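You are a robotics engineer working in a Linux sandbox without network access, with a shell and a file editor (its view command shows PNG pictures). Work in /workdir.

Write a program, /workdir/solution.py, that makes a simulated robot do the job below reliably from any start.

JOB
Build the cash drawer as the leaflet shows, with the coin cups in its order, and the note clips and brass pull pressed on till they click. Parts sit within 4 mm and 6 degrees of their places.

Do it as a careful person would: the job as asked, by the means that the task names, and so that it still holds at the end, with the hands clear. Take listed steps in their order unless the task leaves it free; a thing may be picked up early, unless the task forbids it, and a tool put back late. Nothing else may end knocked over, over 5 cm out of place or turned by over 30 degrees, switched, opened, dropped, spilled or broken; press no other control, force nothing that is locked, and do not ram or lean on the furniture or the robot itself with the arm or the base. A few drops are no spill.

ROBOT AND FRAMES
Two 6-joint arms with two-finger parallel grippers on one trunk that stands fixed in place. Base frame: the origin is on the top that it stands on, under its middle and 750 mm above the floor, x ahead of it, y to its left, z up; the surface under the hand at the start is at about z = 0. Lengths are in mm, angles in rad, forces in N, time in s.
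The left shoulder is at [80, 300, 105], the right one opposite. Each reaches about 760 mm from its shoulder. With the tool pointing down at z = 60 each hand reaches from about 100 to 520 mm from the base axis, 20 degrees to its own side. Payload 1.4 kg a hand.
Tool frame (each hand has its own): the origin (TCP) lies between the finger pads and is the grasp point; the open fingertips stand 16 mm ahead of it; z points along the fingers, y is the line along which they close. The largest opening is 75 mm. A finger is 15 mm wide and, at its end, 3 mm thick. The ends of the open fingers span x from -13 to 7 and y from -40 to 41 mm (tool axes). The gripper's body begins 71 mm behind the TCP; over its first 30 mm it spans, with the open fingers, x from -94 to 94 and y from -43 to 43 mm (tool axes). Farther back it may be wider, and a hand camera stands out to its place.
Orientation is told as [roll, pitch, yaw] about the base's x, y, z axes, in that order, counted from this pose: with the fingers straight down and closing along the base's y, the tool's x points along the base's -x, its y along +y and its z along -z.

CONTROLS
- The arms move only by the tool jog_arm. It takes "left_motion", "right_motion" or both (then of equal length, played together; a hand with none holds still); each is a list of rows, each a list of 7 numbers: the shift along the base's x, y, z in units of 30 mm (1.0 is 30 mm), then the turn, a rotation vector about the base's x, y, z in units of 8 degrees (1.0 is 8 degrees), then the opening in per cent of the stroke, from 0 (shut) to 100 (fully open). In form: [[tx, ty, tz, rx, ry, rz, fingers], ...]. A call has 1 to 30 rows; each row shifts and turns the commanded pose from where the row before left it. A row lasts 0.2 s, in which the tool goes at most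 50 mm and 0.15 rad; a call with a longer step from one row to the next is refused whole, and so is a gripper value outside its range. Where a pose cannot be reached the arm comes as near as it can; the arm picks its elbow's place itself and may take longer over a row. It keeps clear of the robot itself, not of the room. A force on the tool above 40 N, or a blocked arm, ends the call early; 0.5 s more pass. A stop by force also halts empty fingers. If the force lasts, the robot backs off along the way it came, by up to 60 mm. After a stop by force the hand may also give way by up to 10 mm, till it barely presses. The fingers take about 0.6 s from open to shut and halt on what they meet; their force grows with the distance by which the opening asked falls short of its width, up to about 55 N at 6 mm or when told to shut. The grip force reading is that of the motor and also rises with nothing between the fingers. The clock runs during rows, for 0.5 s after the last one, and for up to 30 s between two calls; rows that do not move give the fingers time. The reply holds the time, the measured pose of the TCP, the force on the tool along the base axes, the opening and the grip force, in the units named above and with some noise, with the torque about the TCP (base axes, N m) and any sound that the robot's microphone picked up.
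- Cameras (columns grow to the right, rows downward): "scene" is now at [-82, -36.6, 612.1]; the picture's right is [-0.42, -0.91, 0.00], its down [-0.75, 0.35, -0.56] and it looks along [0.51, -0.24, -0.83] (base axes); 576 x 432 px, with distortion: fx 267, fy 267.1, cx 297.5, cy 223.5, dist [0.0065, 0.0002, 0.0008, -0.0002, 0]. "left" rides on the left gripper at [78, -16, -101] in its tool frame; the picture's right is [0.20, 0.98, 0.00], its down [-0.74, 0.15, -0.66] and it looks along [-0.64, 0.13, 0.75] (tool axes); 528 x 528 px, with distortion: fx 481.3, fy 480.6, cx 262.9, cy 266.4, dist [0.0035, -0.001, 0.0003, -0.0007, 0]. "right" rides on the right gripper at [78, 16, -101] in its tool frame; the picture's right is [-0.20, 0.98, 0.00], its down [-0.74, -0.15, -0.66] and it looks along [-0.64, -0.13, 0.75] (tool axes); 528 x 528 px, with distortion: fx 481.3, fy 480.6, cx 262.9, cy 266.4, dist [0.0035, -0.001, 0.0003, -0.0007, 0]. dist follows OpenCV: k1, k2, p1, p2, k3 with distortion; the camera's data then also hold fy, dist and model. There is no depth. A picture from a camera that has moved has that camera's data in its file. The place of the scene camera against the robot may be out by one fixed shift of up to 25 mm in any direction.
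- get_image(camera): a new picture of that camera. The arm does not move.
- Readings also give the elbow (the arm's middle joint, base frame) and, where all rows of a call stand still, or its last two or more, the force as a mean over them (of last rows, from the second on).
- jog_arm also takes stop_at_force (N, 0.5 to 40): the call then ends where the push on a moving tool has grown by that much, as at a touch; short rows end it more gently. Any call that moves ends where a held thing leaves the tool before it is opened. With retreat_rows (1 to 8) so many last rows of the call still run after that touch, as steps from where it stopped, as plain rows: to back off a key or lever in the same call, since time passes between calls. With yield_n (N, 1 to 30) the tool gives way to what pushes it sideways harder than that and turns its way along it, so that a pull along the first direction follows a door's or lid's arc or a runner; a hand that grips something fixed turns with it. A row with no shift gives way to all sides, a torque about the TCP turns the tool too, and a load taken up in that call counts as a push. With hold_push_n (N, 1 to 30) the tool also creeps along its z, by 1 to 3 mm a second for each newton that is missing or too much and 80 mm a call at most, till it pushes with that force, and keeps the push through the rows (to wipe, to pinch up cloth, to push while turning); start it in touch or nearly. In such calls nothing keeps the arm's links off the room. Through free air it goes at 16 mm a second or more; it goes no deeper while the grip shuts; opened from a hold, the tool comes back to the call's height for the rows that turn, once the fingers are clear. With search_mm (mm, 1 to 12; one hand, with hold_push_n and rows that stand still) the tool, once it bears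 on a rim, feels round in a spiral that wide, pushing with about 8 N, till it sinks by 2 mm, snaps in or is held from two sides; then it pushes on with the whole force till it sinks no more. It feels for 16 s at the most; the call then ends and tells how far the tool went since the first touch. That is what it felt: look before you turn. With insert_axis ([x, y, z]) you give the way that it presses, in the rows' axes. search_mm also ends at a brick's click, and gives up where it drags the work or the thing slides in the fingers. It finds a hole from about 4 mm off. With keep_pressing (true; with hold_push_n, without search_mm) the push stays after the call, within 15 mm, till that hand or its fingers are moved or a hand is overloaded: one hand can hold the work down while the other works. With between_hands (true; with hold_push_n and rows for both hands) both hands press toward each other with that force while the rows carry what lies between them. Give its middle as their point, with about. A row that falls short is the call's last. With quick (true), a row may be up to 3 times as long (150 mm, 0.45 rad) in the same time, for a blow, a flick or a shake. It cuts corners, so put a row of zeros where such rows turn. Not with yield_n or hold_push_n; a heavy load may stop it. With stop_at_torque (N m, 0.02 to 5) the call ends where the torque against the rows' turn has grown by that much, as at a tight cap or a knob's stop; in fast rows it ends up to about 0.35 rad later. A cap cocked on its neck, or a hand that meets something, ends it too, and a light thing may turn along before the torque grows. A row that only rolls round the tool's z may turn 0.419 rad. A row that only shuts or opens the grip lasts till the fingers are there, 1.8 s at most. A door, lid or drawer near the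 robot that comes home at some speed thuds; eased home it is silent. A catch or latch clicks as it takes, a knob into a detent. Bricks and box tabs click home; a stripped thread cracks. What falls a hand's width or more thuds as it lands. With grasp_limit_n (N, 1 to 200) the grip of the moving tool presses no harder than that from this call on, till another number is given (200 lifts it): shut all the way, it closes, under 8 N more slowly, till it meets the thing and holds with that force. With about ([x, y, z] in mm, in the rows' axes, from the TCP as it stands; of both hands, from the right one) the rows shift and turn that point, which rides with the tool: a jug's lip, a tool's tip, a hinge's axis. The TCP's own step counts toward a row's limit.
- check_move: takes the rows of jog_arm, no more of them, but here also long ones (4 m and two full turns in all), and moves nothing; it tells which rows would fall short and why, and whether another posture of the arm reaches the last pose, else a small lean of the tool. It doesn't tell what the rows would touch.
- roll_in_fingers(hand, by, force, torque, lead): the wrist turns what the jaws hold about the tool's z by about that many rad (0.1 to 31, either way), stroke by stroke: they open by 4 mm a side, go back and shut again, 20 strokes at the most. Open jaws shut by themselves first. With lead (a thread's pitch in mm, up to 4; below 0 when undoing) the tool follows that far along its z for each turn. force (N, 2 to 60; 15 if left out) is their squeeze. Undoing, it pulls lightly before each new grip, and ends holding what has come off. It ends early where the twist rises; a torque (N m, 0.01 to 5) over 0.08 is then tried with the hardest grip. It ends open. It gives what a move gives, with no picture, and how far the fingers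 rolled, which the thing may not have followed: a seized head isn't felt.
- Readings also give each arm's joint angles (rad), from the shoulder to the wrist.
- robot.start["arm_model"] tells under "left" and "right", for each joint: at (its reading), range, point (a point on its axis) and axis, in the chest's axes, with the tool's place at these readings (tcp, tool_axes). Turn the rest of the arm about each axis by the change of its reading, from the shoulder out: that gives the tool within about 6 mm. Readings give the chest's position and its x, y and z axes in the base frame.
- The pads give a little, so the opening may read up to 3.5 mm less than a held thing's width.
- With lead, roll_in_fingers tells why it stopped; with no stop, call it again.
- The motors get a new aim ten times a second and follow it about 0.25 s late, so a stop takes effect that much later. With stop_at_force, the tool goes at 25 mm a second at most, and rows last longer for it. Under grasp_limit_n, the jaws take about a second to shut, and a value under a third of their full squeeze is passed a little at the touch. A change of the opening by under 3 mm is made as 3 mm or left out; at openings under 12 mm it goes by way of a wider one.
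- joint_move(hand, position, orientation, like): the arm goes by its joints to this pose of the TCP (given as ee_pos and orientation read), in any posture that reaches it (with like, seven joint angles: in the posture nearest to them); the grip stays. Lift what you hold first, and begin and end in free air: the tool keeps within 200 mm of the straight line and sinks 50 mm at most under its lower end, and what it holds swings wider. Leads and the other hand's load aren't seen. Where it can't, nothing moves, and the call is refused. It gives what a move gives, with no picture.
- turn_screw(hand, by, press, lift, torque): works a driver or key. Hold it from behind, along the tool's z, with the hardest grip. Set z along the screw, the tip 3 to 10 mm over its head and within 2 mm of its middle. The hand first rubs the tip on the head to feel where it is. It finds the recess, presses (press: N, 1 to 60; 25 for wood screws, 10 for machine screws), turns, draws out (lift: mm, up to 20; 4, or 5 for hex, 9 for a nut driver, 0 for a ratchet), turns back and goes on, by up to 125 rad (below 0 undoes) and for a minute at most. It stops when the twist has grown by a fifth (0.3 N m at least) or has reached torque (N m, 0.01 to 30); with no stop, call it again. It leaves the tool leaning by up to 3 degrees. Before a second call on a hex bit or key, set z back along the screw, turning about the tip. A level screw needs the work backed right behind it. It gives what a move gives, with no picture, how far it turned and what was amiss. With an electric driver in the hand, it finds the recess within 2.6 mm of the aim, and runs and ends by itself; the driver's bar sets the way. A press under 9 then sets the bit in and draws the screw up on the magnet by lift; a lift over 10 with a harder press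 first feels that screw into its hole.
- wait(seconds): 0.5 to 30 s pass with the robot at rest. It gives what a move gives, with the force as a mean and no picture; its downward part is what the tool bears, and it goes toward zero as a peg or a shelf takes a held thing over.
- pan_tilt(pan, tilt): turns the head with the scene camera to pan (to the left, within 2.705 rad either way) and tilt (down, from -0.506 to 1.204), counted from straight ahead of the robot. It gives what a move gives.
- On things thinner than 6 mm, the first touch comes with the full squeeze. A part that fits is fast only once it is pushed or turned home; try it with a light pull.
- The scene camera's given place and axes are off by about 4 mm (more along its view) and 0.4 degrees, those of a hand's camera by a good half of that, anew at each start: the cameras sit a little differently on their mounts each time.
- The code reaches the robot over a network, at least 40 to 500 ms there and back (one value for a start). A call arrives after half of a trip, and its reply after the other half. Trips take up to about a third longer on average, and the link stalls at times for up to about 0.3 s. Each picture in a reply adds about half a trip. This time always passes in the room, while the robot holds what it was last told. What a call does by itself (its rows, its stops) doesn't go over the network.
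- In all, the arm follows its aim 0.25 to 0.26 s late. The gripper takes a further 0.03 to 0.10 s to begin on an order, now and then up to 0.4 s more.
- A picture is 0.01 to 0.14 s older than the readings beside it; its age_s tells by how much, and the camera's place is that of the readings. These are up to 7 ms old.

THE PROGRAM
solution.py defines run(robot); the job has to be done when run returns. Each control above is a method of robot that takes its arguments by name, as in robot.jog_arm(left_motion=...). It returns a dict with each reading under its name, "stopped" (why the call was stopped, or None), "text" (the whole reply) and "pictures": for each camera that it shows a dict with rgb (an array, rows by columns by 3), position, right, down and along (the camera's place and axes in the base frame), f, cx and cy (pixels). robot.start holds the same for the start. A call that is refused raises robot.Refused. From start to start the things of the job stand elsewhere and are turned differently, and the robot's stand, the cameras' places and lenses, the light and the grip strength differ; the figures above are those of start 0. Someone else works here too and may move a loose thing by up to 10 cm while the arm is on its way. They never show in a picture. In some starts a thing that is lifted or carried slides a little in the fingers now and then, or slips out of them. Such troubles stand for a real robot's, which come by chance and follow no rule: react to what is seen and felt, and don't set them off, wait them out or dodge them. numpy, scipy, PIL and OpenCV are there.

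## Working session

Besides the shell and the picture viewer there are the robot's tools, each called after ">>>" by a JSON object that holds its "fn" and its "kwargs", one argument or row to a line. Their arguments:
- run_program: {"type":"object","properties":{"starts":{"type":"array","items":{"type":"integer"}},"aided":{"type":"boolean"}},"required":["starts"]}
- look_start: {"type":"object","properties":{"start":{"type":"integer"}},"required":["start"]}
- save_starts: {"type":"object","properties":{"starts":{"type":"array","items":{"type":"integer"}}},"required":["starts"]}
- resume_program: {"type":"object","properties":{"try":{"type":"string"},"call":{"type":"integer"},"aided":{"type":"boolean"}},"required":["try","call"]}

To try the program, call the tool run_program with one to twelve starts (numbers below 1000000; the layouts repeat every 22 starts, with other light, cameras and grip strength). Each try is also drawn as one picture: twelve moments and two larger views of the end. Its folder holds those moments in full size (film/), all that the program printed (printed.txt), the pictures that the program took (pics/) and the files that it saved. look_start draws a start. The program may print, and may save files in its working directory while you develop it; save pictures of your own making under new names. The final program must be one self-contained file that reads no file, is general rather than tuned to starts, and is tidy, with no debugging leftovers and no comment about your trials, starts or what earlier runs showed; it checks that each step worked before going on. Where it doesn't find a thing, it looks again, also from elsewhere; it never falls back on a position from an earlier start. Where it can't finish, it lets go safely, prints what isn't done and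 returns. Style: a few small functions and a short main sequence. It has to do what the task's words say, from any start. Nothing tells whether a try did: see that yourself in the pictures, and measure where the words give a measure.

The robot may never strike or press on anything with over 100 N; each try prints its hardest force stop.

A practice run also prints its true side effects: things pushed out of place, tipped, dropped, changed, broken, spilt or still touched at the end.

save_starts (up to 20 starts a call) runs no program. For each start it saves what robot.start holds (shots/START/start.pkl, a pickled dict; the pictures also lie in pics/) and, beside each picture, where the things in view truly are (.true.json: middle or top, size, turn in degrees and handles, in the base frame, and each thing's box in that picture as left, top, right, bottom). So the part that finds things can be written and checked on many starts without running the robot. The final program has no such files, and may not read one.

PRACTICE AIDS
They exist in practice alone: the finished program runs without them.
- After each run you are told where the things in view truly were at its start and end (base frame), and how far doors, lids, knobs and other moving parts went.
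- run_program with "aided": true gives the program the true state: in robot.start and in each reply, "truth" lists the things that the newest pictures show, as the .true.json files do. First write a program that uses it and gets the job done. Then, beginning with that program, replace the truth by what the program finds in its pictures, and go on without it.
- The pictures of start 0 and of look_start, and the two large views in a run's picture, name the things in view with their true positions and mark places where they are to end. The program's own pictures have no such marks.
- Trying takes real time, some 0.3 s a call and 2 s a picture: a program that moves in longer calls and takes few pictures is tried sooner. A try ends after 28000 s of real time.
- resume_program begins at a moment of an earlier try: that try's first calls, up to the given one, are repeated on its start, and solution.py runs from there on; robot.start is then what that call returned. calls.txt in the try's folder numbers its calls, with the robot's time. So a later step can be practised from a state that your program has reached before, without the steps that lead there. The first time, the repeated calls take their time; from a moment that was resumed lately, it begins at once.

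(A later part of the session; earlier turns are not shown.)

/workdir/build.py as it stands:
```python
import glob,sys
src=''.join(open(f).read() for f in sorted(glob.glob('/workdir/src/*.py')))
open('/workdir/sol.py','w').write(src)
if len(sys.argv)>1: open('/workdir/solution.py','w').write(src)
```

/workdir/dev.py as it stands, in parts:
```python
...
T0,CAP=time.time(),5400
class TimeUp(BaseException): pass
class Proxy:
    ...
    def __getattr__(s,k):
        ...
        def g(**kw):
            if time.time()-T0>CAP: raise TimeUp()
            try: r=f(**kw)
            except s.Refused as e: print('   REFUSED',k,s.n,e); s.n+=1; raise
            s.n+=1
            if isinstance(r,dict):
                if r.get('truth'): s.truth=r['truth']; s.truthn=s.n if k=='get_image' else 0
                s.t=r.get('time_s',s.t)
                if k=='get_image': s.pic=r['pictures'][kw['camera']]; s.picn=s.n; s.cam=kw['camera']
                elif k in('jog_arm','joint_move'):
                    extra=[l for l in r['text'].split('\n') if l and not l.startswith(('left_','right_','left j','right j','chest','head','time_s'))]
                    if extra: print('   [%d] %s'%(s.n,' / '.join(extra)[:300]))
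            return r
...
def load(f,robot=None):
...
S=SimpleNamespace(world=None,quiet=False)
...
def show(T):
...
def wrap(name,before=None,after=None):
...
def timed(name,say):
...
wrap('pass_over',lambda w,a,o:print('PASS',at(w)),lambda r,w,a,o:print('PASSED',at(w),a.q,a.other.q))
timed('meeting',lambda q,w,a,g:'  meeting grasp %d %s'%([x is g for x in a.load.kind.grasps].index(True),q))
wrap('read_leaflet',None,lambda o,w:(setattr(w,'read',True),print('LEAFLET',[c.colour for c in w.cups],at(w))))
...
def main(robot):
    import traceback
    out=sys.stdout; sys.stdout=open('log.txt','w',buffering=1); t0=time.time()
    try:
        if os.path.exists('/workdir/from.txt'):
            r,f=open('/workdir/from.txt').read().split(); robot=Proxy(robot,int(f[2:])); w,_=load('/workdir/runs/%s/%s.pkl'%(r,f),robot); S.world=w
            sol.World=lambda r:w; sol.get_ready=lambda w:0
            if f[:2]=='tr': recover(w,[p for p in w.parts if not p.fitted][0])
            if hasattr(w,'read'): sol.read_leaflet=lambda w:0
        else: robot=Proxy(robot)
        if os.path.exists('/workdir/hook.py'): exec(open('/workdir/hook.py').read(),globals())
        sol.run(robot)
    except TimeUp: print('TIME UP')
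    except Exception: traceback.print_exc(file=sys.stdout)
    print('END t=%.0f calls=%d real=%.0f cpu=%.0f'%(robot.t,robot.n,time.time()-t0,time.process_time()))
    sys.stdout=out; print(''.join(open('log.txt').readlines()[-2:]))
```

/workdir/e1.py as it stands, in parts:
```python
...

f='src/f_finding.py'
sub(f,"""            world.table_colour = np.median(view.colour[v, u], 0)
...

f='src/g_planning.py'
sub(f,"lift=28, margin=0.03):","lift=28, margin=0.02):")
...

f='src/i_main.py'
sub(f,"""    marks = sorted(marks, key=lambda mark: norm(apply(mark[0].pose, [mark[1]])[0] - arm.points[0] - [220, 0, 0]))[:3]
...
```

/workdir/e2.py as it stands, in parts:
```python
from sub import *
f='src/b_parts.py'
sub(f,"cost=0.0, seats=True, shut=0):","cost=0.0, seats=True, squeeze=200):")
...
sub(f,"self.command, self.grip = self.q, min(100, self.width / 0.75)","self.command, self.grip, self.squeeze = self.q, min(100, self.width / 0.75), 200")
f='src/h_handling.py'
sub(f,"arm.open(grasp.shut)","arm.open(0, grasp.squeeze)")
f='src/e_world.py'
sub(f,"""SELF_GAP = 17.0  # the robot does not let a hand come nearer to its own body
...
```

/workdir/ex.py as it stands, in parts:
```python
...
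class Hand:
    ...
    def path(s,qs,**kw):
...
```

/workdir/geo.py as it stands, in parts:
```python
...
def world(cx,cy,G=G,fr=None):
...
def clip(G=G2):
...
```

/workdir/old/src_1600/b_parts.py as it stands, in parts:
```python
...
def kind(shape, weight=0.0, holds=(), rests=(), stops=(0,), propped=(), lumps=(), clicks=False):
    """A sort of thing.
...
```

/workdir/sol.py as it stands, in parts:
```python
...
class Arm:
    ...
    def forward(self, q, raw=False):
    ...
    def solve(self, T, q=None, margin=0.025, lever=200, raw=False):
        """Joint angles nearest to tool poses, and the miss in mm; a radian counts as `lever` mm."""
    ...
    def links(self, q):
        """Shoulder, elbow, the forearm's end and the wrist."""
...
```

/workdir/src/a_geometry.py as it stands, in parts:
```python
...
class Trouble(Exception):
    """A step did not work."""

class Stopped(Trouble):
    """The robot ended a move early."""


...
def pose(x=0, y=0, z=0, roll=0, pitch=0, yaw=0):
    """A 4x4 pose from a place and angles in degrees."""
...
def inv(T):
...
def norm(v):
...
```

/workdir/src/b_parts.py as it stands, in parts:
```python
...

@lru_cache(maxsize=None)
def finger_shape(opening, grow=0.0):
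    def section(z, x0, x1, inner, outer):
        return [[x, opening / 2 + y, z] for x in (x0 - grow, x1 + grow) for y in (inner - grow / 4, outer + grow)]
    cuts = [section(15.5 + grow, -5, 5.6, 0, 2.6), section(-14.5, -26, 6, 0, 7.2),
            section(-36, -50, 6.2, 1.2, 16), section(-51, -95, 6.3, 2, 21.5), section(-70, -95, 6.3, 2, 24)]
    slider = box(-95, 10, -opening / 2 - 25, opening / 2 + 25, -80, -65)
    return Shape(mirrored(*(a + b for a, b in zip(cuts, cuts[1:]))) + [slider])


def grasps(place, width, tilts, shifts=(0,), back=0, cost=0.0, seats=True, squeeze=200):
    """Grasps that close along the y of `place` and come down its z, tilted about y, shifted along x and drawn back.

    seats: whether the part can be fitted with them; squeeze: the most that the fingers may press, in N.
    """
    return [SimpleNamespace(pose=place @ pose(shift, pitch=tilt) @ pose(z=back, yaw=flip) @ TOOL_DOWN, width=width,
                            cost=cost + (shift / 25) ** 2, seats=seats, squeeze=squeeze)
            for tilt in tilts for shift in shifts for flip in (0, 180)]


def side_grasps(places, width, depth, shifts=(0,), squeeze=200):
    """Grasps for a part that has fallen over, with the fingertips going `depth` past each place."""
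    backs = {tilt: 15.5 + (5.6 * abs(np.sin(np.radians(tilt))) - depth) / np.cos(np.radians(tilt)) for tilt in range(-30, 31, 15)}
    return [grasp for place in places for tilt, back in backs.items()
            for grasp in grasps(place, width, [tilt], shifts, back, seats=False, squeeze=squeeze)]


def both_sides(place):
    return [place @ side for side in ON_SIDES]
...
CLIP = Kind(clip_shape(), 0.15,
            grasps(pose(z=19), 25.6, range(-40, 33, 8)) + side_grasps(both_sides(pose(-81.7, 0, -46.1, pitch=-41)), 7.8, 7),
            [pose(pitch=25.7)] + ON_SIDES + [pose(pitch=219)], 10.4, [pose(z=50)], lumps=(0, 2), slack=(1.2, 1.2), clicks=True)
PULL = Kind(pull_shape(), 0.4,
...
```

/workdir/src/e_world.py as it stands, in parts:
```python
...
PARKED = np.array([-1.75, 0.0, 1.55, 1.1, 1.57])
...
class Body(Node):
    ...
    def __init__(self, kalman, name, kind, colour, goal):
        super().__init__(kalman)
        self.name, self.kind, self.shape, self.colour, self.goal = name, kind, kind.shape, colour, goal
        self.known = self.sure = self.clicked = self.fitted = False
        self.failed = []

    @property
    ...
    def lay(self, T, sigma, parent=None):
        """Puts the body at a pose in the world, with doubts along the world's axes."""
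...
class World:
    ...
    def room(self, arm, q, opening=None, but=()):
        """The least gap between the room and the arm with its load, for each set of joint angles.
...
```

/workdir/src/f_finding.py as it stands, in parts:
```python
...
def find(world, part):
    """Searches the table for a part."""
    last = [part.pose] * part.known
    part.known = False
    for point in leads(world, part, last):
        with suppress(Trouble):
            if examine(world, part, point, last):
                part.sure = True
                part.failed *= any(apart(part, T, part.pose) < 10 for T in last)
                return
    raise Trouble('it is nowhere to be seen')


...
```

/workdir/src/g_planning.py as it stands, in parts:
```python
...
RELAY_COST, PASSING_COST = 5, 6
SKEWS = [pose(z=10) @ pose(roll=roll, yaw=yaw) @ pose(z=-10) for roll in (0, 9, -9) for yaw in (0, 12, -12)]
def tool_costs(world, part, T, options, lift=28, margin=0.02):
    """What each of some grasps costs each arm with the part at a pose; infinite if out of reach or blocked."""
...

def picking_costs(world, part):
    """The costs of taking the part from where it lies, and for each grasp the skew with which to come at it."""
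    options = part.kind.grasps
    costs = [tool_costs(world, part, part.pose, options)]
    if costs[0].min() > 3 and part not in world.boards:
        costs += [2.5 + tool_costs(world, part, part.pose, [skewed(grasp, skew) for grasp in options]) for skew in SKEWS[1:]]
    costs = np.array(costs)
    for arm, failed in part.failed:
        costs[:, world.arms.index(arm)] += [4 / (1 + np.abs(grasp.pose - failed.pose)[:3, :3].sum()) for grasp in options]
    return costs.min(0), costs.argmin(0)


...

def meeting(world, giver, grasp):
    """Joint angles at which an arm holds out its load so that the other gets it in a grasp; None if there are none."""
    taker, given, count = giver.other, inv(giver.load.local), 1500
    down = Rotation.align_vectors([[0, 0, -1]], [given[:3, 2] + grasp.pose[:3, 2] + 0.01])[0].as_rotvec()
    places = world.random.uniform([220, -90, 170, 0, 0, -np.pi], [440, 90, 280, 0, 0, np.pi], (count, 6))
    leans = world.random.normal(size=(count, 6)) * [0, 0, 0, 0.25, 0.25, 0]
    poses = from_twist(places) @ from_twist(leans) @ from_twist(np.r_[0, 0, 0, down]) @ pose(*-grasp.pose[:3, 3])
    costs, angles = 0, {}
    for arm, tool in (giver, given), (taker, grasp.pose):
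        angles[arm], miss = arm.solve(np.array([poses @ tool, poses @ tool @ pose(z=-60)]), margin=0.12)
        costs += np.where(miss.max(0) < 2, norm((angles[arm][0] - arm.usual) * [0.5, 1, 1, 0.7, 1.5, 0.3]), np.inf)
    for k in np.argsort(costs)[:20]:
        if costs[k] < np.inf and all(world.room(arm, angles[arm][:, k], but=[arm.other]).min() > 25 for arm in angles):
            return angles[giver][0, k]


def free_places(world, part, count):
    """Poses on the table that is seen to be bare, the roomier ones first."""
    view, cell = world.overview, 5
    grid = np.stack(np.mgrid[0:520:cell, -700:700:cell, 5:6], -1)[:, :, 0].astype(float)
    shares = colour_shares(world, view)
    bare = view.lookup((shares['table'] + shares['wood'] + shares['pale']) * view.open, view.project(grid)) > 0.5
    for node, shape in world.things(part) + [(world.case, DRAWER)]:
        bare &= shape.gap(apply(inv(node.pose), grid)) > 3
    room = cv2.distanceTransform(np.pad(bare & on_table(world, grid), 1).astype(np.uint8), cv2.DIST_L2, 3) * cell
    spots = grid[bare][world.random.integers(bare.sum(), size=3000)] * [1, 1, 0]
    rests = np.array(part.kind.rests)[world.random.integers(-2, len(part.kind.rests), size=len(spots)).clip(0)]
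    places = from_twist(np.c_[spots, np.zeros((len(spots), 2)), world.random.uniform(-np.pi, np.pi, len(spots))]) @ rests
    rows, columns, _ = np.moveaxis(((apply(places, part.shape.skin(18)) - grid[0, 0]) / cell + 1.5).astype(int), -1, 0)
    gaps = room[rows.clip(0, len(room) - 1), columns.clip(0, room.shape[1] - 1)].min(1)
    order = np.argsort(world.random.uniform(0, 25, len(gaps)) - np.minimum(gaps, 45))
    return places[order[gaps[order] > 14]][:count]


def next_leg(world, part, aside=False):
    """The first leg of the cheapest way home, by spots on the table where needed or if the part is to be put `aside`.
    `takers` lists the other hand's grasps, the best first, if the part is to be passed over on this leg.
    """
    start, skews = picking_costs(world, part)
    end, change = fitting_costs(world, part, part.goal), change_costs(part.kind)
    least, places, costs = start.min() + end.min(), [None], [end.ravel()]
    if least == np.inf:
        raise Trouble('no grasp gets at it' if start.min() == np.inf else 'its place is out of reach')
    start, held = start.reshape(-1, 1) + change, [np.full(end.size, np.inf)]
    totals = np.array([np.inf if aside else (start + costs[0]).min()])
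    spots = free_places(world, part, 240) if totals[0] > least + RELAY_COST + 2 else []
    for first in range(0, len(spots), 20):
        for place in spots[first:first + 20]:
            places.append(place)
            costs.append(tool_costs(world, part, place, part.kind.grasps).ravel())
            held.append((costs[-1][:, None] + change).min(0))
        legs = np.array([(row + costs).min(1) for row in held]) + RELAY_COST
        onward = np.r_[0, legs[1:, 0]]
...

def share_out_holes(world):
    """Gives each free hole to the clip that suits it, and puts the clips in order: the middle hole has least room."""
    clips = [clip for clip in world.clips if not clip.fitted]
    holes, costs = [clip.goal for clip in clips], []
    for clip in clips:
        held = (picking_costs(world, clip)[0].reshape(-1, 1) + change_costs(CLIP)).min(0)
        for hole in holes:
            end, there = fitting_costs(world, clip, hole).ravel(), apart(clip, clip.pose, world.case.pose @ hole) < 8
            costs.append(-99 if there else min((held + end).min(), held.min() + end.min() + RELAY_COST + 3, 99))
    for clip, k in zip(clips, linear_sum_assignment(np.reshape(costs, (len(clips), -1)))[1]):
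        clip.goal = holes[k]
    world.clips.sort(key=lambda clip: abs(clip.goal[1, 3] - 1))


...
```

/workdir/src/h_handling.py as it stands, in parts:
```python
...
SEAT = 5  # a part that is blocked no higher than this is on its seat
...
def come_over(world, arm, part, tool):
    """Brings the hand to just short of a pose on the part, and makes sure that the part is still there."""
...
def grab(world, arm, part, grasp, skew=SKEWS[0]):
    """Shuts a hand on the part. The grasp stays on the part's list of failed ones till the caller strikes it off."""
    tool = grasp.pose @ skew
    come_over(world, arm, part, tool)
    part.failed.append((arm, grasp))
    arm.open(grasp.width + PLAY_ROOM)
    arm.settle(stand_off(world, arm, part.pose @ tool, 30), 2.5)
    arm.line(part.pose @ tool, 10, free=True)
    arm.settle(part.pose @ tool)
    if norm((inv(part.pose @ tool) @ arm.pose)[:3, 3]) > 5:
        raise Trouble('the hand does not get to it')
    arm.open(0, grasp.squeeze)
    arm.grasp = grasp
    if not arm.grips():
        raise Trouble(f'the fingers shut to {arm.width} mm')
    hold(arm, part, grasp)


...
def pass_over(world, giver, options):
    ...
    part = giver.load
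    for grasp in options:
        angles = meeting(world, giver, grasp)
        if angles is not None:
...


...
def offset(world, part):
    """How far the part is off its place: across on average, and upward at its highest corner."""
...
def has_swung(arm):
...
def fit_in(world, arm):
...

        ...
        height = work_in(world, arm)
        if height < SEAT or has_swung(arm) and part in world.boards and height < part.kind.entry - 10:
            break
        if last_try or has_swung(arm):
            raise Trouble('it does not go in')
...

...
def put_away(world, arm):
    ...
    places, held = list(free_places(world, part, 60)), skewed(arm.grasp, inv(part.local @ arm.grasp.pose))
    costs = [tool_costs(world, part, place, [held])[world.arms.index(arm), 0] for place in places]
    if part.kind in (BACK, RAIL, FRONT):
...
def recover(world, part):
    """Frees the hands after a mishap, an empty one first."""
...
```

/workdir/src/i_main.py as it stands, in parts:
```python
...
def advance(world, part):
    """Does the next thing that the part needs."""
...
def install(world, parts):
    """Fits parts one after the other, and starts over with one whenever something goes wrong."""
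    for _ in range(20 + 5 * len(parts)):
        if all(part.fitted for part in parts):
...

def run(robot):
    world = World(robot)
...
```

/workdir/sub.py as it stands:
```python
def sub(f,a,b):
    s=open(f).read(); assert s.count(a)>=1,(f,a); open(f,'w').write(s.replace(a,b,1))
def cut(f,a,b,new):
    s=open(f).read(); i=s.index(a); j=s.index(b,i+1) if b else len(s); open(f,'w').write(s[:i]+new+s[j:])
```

```bash
cd /workdir; python - <<'E'
from sub import *
G='src/g_planning.py'
cut(G,"def meeting(","def free_places",'''@lru_cache(maxsize=None)
def holding_out(arm):
    """Many postures in which an arm holds its hand out between the two arms, not upward."""
    random, found = np.random.default_rng(0), []
    for _ in range(20):
        q = random.uniform(*(arm.limits + [0.15, -0.15]).T, (20000, 6))
        T = arm.forward(q, raw=True)
        found.append(q[(np.abs(T[:, :3, 3] - [280, 0, 240]) < [130, 170, 90]).all(1) & (T[:, 2, 2] < 0)])
    return np.vstack(found)


def meeting(world, giver, given, grasp, count=None):
    """Joint angles at which an arm holds out a part so that the other gets it in a grasp; None if there are none."""
    taker, q = giver.other, holding_out(giver)[:count]
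    T = giver.forward(q) @ inv(given) @ grasp.pose
    q, T = q[T[:, 2, 2] < 0], T[T[:, 2, 2] < 0]
    if not len(q):
        return None
    taken, miss = taker.solve(np.array([T, T @ pose(z=-60)]), margin=0.12)
    ends = [np.linspace(*arm.links(angles).swapaxes(0, 1)[[1, 3]], 6, axis=1) for arm, angles in ((giver, q), (taker, taken[0]))]
    good = (miss.max(0) < 2) & (norm(ends[0][:, None] - ends[1][:, :, None]).min((1, 2)) > 150)
    costs = np.where(good, norm((np.array([q, taken[0]]) - giver.usual) * [0.5, 1, 1, 0.7, 1.5, 0.3]).sum(0), np.inf)
    for k in np.argsort(costs)[:min(20, good.sum())]:
        if min(world.room(giver, q[[k]], but=[taker]).min(), world.room(taker, taken[:, k], but=[giver]).min()) > 25:
            return q[k]


''')
cut(G,"    totals = np.array([np.inf if aside","def share_out_holes",'''    onward = np.array([np.inf if aside else 0])
    spots = free_places(world, part, 240) if (start + costs[0] + onward).min() > least + RELAY_COST else []
    for first in range(0, len(spots), 20):
        for place in spots[first:first + 20]:
            places.append(place)
            costs.append(tool_costs(world, part, place, part.kind.grasps).ravel())
            held.append((costs[-1][:, None] + change).min(0))
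        legs = np.array([(row + costs).min(1) for row in held]) + RELAY_COST
        rest = np.r_[0, legs[1:, 0]]
        for _ in range(3):
            rest = np.minimum(rest, (legs + rest).min(1))
        onward = np.r_[onward[0], rest[1:]]
        if ((start.min(0) + costs).min(1) + onward).min() < least + RELAY_COST + 3 + first / 12:
            break
    while True:
        totals = (start.min(0) + costs).min(1) + onward
        if totals.min() == np.inf:
            raise Trouble('no grasp takes it to its place')
        ways = (start + costs[totals.argmin()]).reshape(end.shape * 2)
        side, k, last, n = np.unravel_index(ways.argmin(), ways.shape)
        arm, options = world.arms[side], part.kind.grasps
        if side == last or meeting(world, arm, options[k].pose, options[n], 400) is not None:
            takers = [options[n] for n in np.argsort(ways[side, k, last]) if last != side and ways[side, k, last, n] < np.inf]
            return SimpleNamespace(arm=arm, grasp=options[k], skew=SKEWS[skews[side, k]], takers=takers, place=places[totals.argmin()])
        start[side * len(options) + k, last * len(options) + n] = np.inf


''')
H='src/h_handling.py'
sub(H,"meeting(world, giver, grasp)","meeting(world, giver, inv(part.local), grasp)")
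sub(H,"""    tool = grasp.pose @ skew
    come_over(world, arm, part, tool)
    part.failed.append((arm, grasp))
""","""    tool = grasp.pose @ skew
    part.failed.append((arm, grasp))
    come_over(world, arm, part, tool)
""")
sub(H,"""        if height < SEAT or has_swung(arm) and part in world.boards and height < part.kind.entry - 10:
            break
""","""        inside = height < SEAT or has_swung(arm) and part in world.boards and height < part.kind.entry - 10
        if inside and norm(offset(world, part)[:2]) < 8:
            break
""")
B='src/b_parts.py'
sub(B,"side_grasps(both_sides(pose(-81.7, 0, -46.1, pitch=-41)), 7.8, 7),","side_grasps(both_sides(pose(-81.7, 0, -46.1, pitch=-41)), 7.8, 7)\n            + side_grasps([pose(-81.7, 0, -46.1, pitch=-25.7)], 25.6, 2),")
sub('src/a_geometry.py','''class Stopped(Trouble):''','''class Lost(Trouble):
    """A part is nowhere to be seen."""


class Stopped(Trouble):''')
sub('src/f_finding.py',"raise Trouble('it is nowhere to be seen')","raise Lost('it is nowhere to be seen')")
I='src/i_main.py'
cut(I,"    for _ in range(20 + 5 * len(parts)):","def run(","""    while not all(part.fitted for part in parts):
        if parts is world.clips and all(clip.sure for clip in parts):
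            share_out_holes(world)
        part = next(part for part in parts if not part.fitted)
        part.patience -= 1
        if part.patience < 0:
            raise Trouble(f'the {part.name} cannot be fitted')
        try:
            advance(world, part)
        except Exception as trouble:
            print(f'{part.name}: {trouble}')
            part.patience -= 8 * isinstance(trouble, Lost)
            recover(world, part)


""")
sub('src/e_world.py',"        self.failed = []\n","        self.failed, self.patience = [], 26\n")
sub('dev.py',"timed('meeting',lambda q,w,a,g:'  meeting grasp %d %s'%([x is g for x in a.load.kind.grasps].index(True),q))","wrap('meeting',None,lambda q,w,a,T,g,c=None:c or print('  meeting grasp %d %s'%([x is g for x in a.load.kind.grasps].index(True),q)))")
E
python build.py; cat > x19.py <<'E'
from dev import *
S.quiet=2
for f in 'runs/035_start23/tr1191.pkl','runs/035_start36/tr0849.pkl','runs/035_start23/ck1077.pkl':
    w,_=load(f)
    for a in w.arms: a.load=None; a.q=np.r_[PARKED,0]
    p=[c for c in w.clips if not c.fitted][0]
    if p.parent in w.arms: p.lay(pose(312.9,43.4,12.8,-90,0,-40),[1]*6)
    print(show(p.pose),len(holding_out(w.arms[0])))
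    try: l=next_leg(w,p)
    except Trouble as e: print(e); continue
    for g in l.takers[:3]:
        t=time.time(); print(meeting(w,l.arm,l.grasp.pose,g,10000),time.time()-t)
E
python x19.py
```

```text
(400.8 -309.5 18.0 | -0.04 25.68 -0.13) 4010
LEG note clip  right grasp 44 tilt 0 skew 0 -> (115.0 60.0 10.0 | 0.00 25.70 142.89) 4s
(312.9 43.4 12.8 | -90.00 0.00 -40.00) 4014
LEG note clip  left grasp 23 tilt 15 skew 0 -> PASS home tilt 8 2s
[0.25 0.2  1.64 1.27 0.57 0.49] 0.16655778884887695
[0.53 0.08 1.38 1.33 0.78 0.73] 0.17729735374450684
[0.53 0.08 1.38 1.33 0.78 0.73] 0.1940774917602539
(370.1 2.8 13.0 | -90.05 0.11 -6.67) 4010
LEG note clip  left grasp 24 tilt 0 skew 0 -> PASS home tilt 0 2s
[ 1.18 -0.37  1.51  1.26  1.5  -1.17] 0.28041625022888184
[ 0.89 -0.56  1.85  0.9   1.27 -1.69] 0.2734096050262451
[ 0.89 -0.56  1.85  0.9   1.27 -1.69] 0.25799036026000977
```

```bash
cd /workdir; python - <<'E'
from sub import *
G='src/g_planning.py'
sub(G,"def picking_costs(",'''def spot_costs(world, part, place, options):
    """As tool_costs for a spot on the table, which should not be close to the robot's own body."""
    feet = np.array([[0, 0]] + [arm.points[0, :2] for arm in world.arms])
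    return tool_costs(world, part, place, options) + max(0, 200 - norm(feet - place[:2, 3]).min()) / 25


def picking_costs(''')
sub(G,"costs.append(tool_costs(world, part, place, part.kind.grasps).ravel())","costs.append(spot_costs(world, part, place, part.kind.grasps).ravel())")
sub('src/h_handling.py',"costs = [tool_costs(world, part, place, [held])","costs = [spot_costs(world, part, place, [held])")
E
python build.py; python x19.py; cat fake.py | head -50; ls hook.py from.txt
```

```text
(400.8 -309.5 18.0 | -0.04 25.68 -0.13) 4010
LEG note clip  right grasp 44 tilt 0 skew 0 -> (215.0 35.0 10.0 | 0.00 25.70 -36.63) 4s
(312.9 43.4 12.8 | -90.00 0.00 -40.00) 4014
LEG note clip  left grasp 23 tilt 15 skew 0 -> PASS home tilt 8 2s
[0.25 0.2  1.64 1.27 0.57 0.49] 0.16846704483032227
[0.53 0.08 1.38 1.33 0.78 0.73] 0.18185091018676758
[0.53 0.08 1.38 1.33 0.78 0.73] 0.19922661781311035
(370.1 2.8 13.0 | -90.05 0.11 -6.67) 4010
LEG note clip  left grasp 24 tilt 0 skew 0 -> PASS home tilt 0 2s
[ 1.18 -0.37  1.51  1.26  1.5  -1.17] 0.285294771194458
[ 0.89 -0.56  1.85  0.9   1.27 -1.69] 0.27010464668273926
[ 0.89 -0.56  1.85  0.9   1.27 -1.69] 0.25634264945983887
"""kinematic stand-in for the robot: no contact, blank pictures"""
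from dev import *
import json,dev
class Fake:
    Refused=type('Refused',(Exception,),{})
    def __init__(s,n):
        s.start=pickle.load(open(f'/workdir/shots/{n}/start.pkl','rb'))
        s.start['truth']=json.load(open(f'/workdir/shots/{n}/pics/000_scene.true.json'))['things']
        k=Filter(); s.arms={h:Arm(s,h,k) for h in('left','right')}; s.T={h:a.forward(a.q,True) for h,a in s.arms.items()}; s.t=0; s.pics=0
        s.held={h:0 for h in s.arms}
    def reply(s):
        r=dict(stopped=None,text='',time_s=s.t)
        for h,a in s.arms.items():
            T=a.forward(a.q,True); r[h+'_ee_pos']=T[:3,3]; r[h+'_orientation']=Rotation.from_matrix((T@TOOL_DOWN)[:3,:3]).as_euler('xyz')
            r[h+'_joint angles']=np.insert(a.q,2,0); r[h+'_grip_width']=a.width; r[h+'_wrist_force']=[0,0,0]
        return r
    def jog_arm(s,left_motion=None,right_motion=None,**kw):
        for h,rows in(('left',left_motion),('right',right_motion)):
            if rows is None: continue
            a=s.arms[h]; assert len(rows)<=30
            for row in np.array(rows):
                assert norm(row[:3])*30<=50 and np.radians(norm(row[3:6])*8)<=.15,row
                s.T[h][:3,3]+=row[:3]*30; s.T[h][:3,:3]=Rotation.from_rotvec(row[3:6]*8,degrees=True).as_matrix()@s.T[h][:3,:3]
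                a.command=a.solve(s.T[h],a.command,margin=0,raw=True)[0]; a.q=np.clip(a.q,a.command-a.lags[1],a.command-a.lags[2]); s.floor(h,a); a.width=max(row[6]*.75,s.held[h]); s.t+=.2
        s.t+=.8; return s.reply()
    def floor(s,h,a):
        w=dev.S.world; b=w and [x for x in w.arms if x.side==h][0]
        if b and b.load and sys._getframe(1).f_back and b.load.goal is not None:
            d=inv(w.case.pose@b.load.goal)@a.forward(a.q,True)@b.load.local
            if d[2,3]<0 and norm(d[:2,3])<10: a.q=a.solve(pose(z=-d[2,3])@a.forward(a.q,True),a.q,raw=True)[0]
    def wait(s,seconds): s.t+=seconds; return s.reply()
    def pan_tilt(s,pan,tilt): return s.reply()
    def get_image(s,camera): s.pics+=1; return dict(pictures={camera:s.start['pictures'][camera]})
def blind():
    wrap('pick',lambda w,a,p,g:w.robot._r.held.update({a.side:g.width}))
    World.snap=dev._snap; dev.checkpoint=lambda *a:0
    sol.fit=dev.fit=lambda v,b,*a,**k:{x:(1,50) for x in b}
if __name__=='__main__':
    blind(); os.chdir('tmp'); m=__import__(sys.argv[1]); t=time.time(); f=Fake(int(sys.argv[2])); m.run(f); print('sim',f.t,'pics',f.pics,'cpu',time.time()-t)
ls: cannot access 'hook.py': No such file or directory
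ls: cannot access 'from.txt': No such file or directory
```

```bash
cd /workdir; python - <<'E'
from sub import *
sub('dev.py',"if time.time()-T0>CAP: raise TimeUp()","if time.time()-T0>CAP or os.path.exists('/workdir/stop') or os.path.exists('stop'): raise TimeUp()")
sub('dev.py',"            if f[:2]=='tr'","            for b in w.bodies: b.patience=26\n            if f[:2]=='tr'")
E
python -c "import dev"; python -m pyflakes sol.py 2>&1 | head; free -m
```

```text
python3.13: No module named pyflakes
               total        used        free      shared  buff/cache   available
Mem:            3984         432        3405          13         411        3551
Swap:              0           0           0
```

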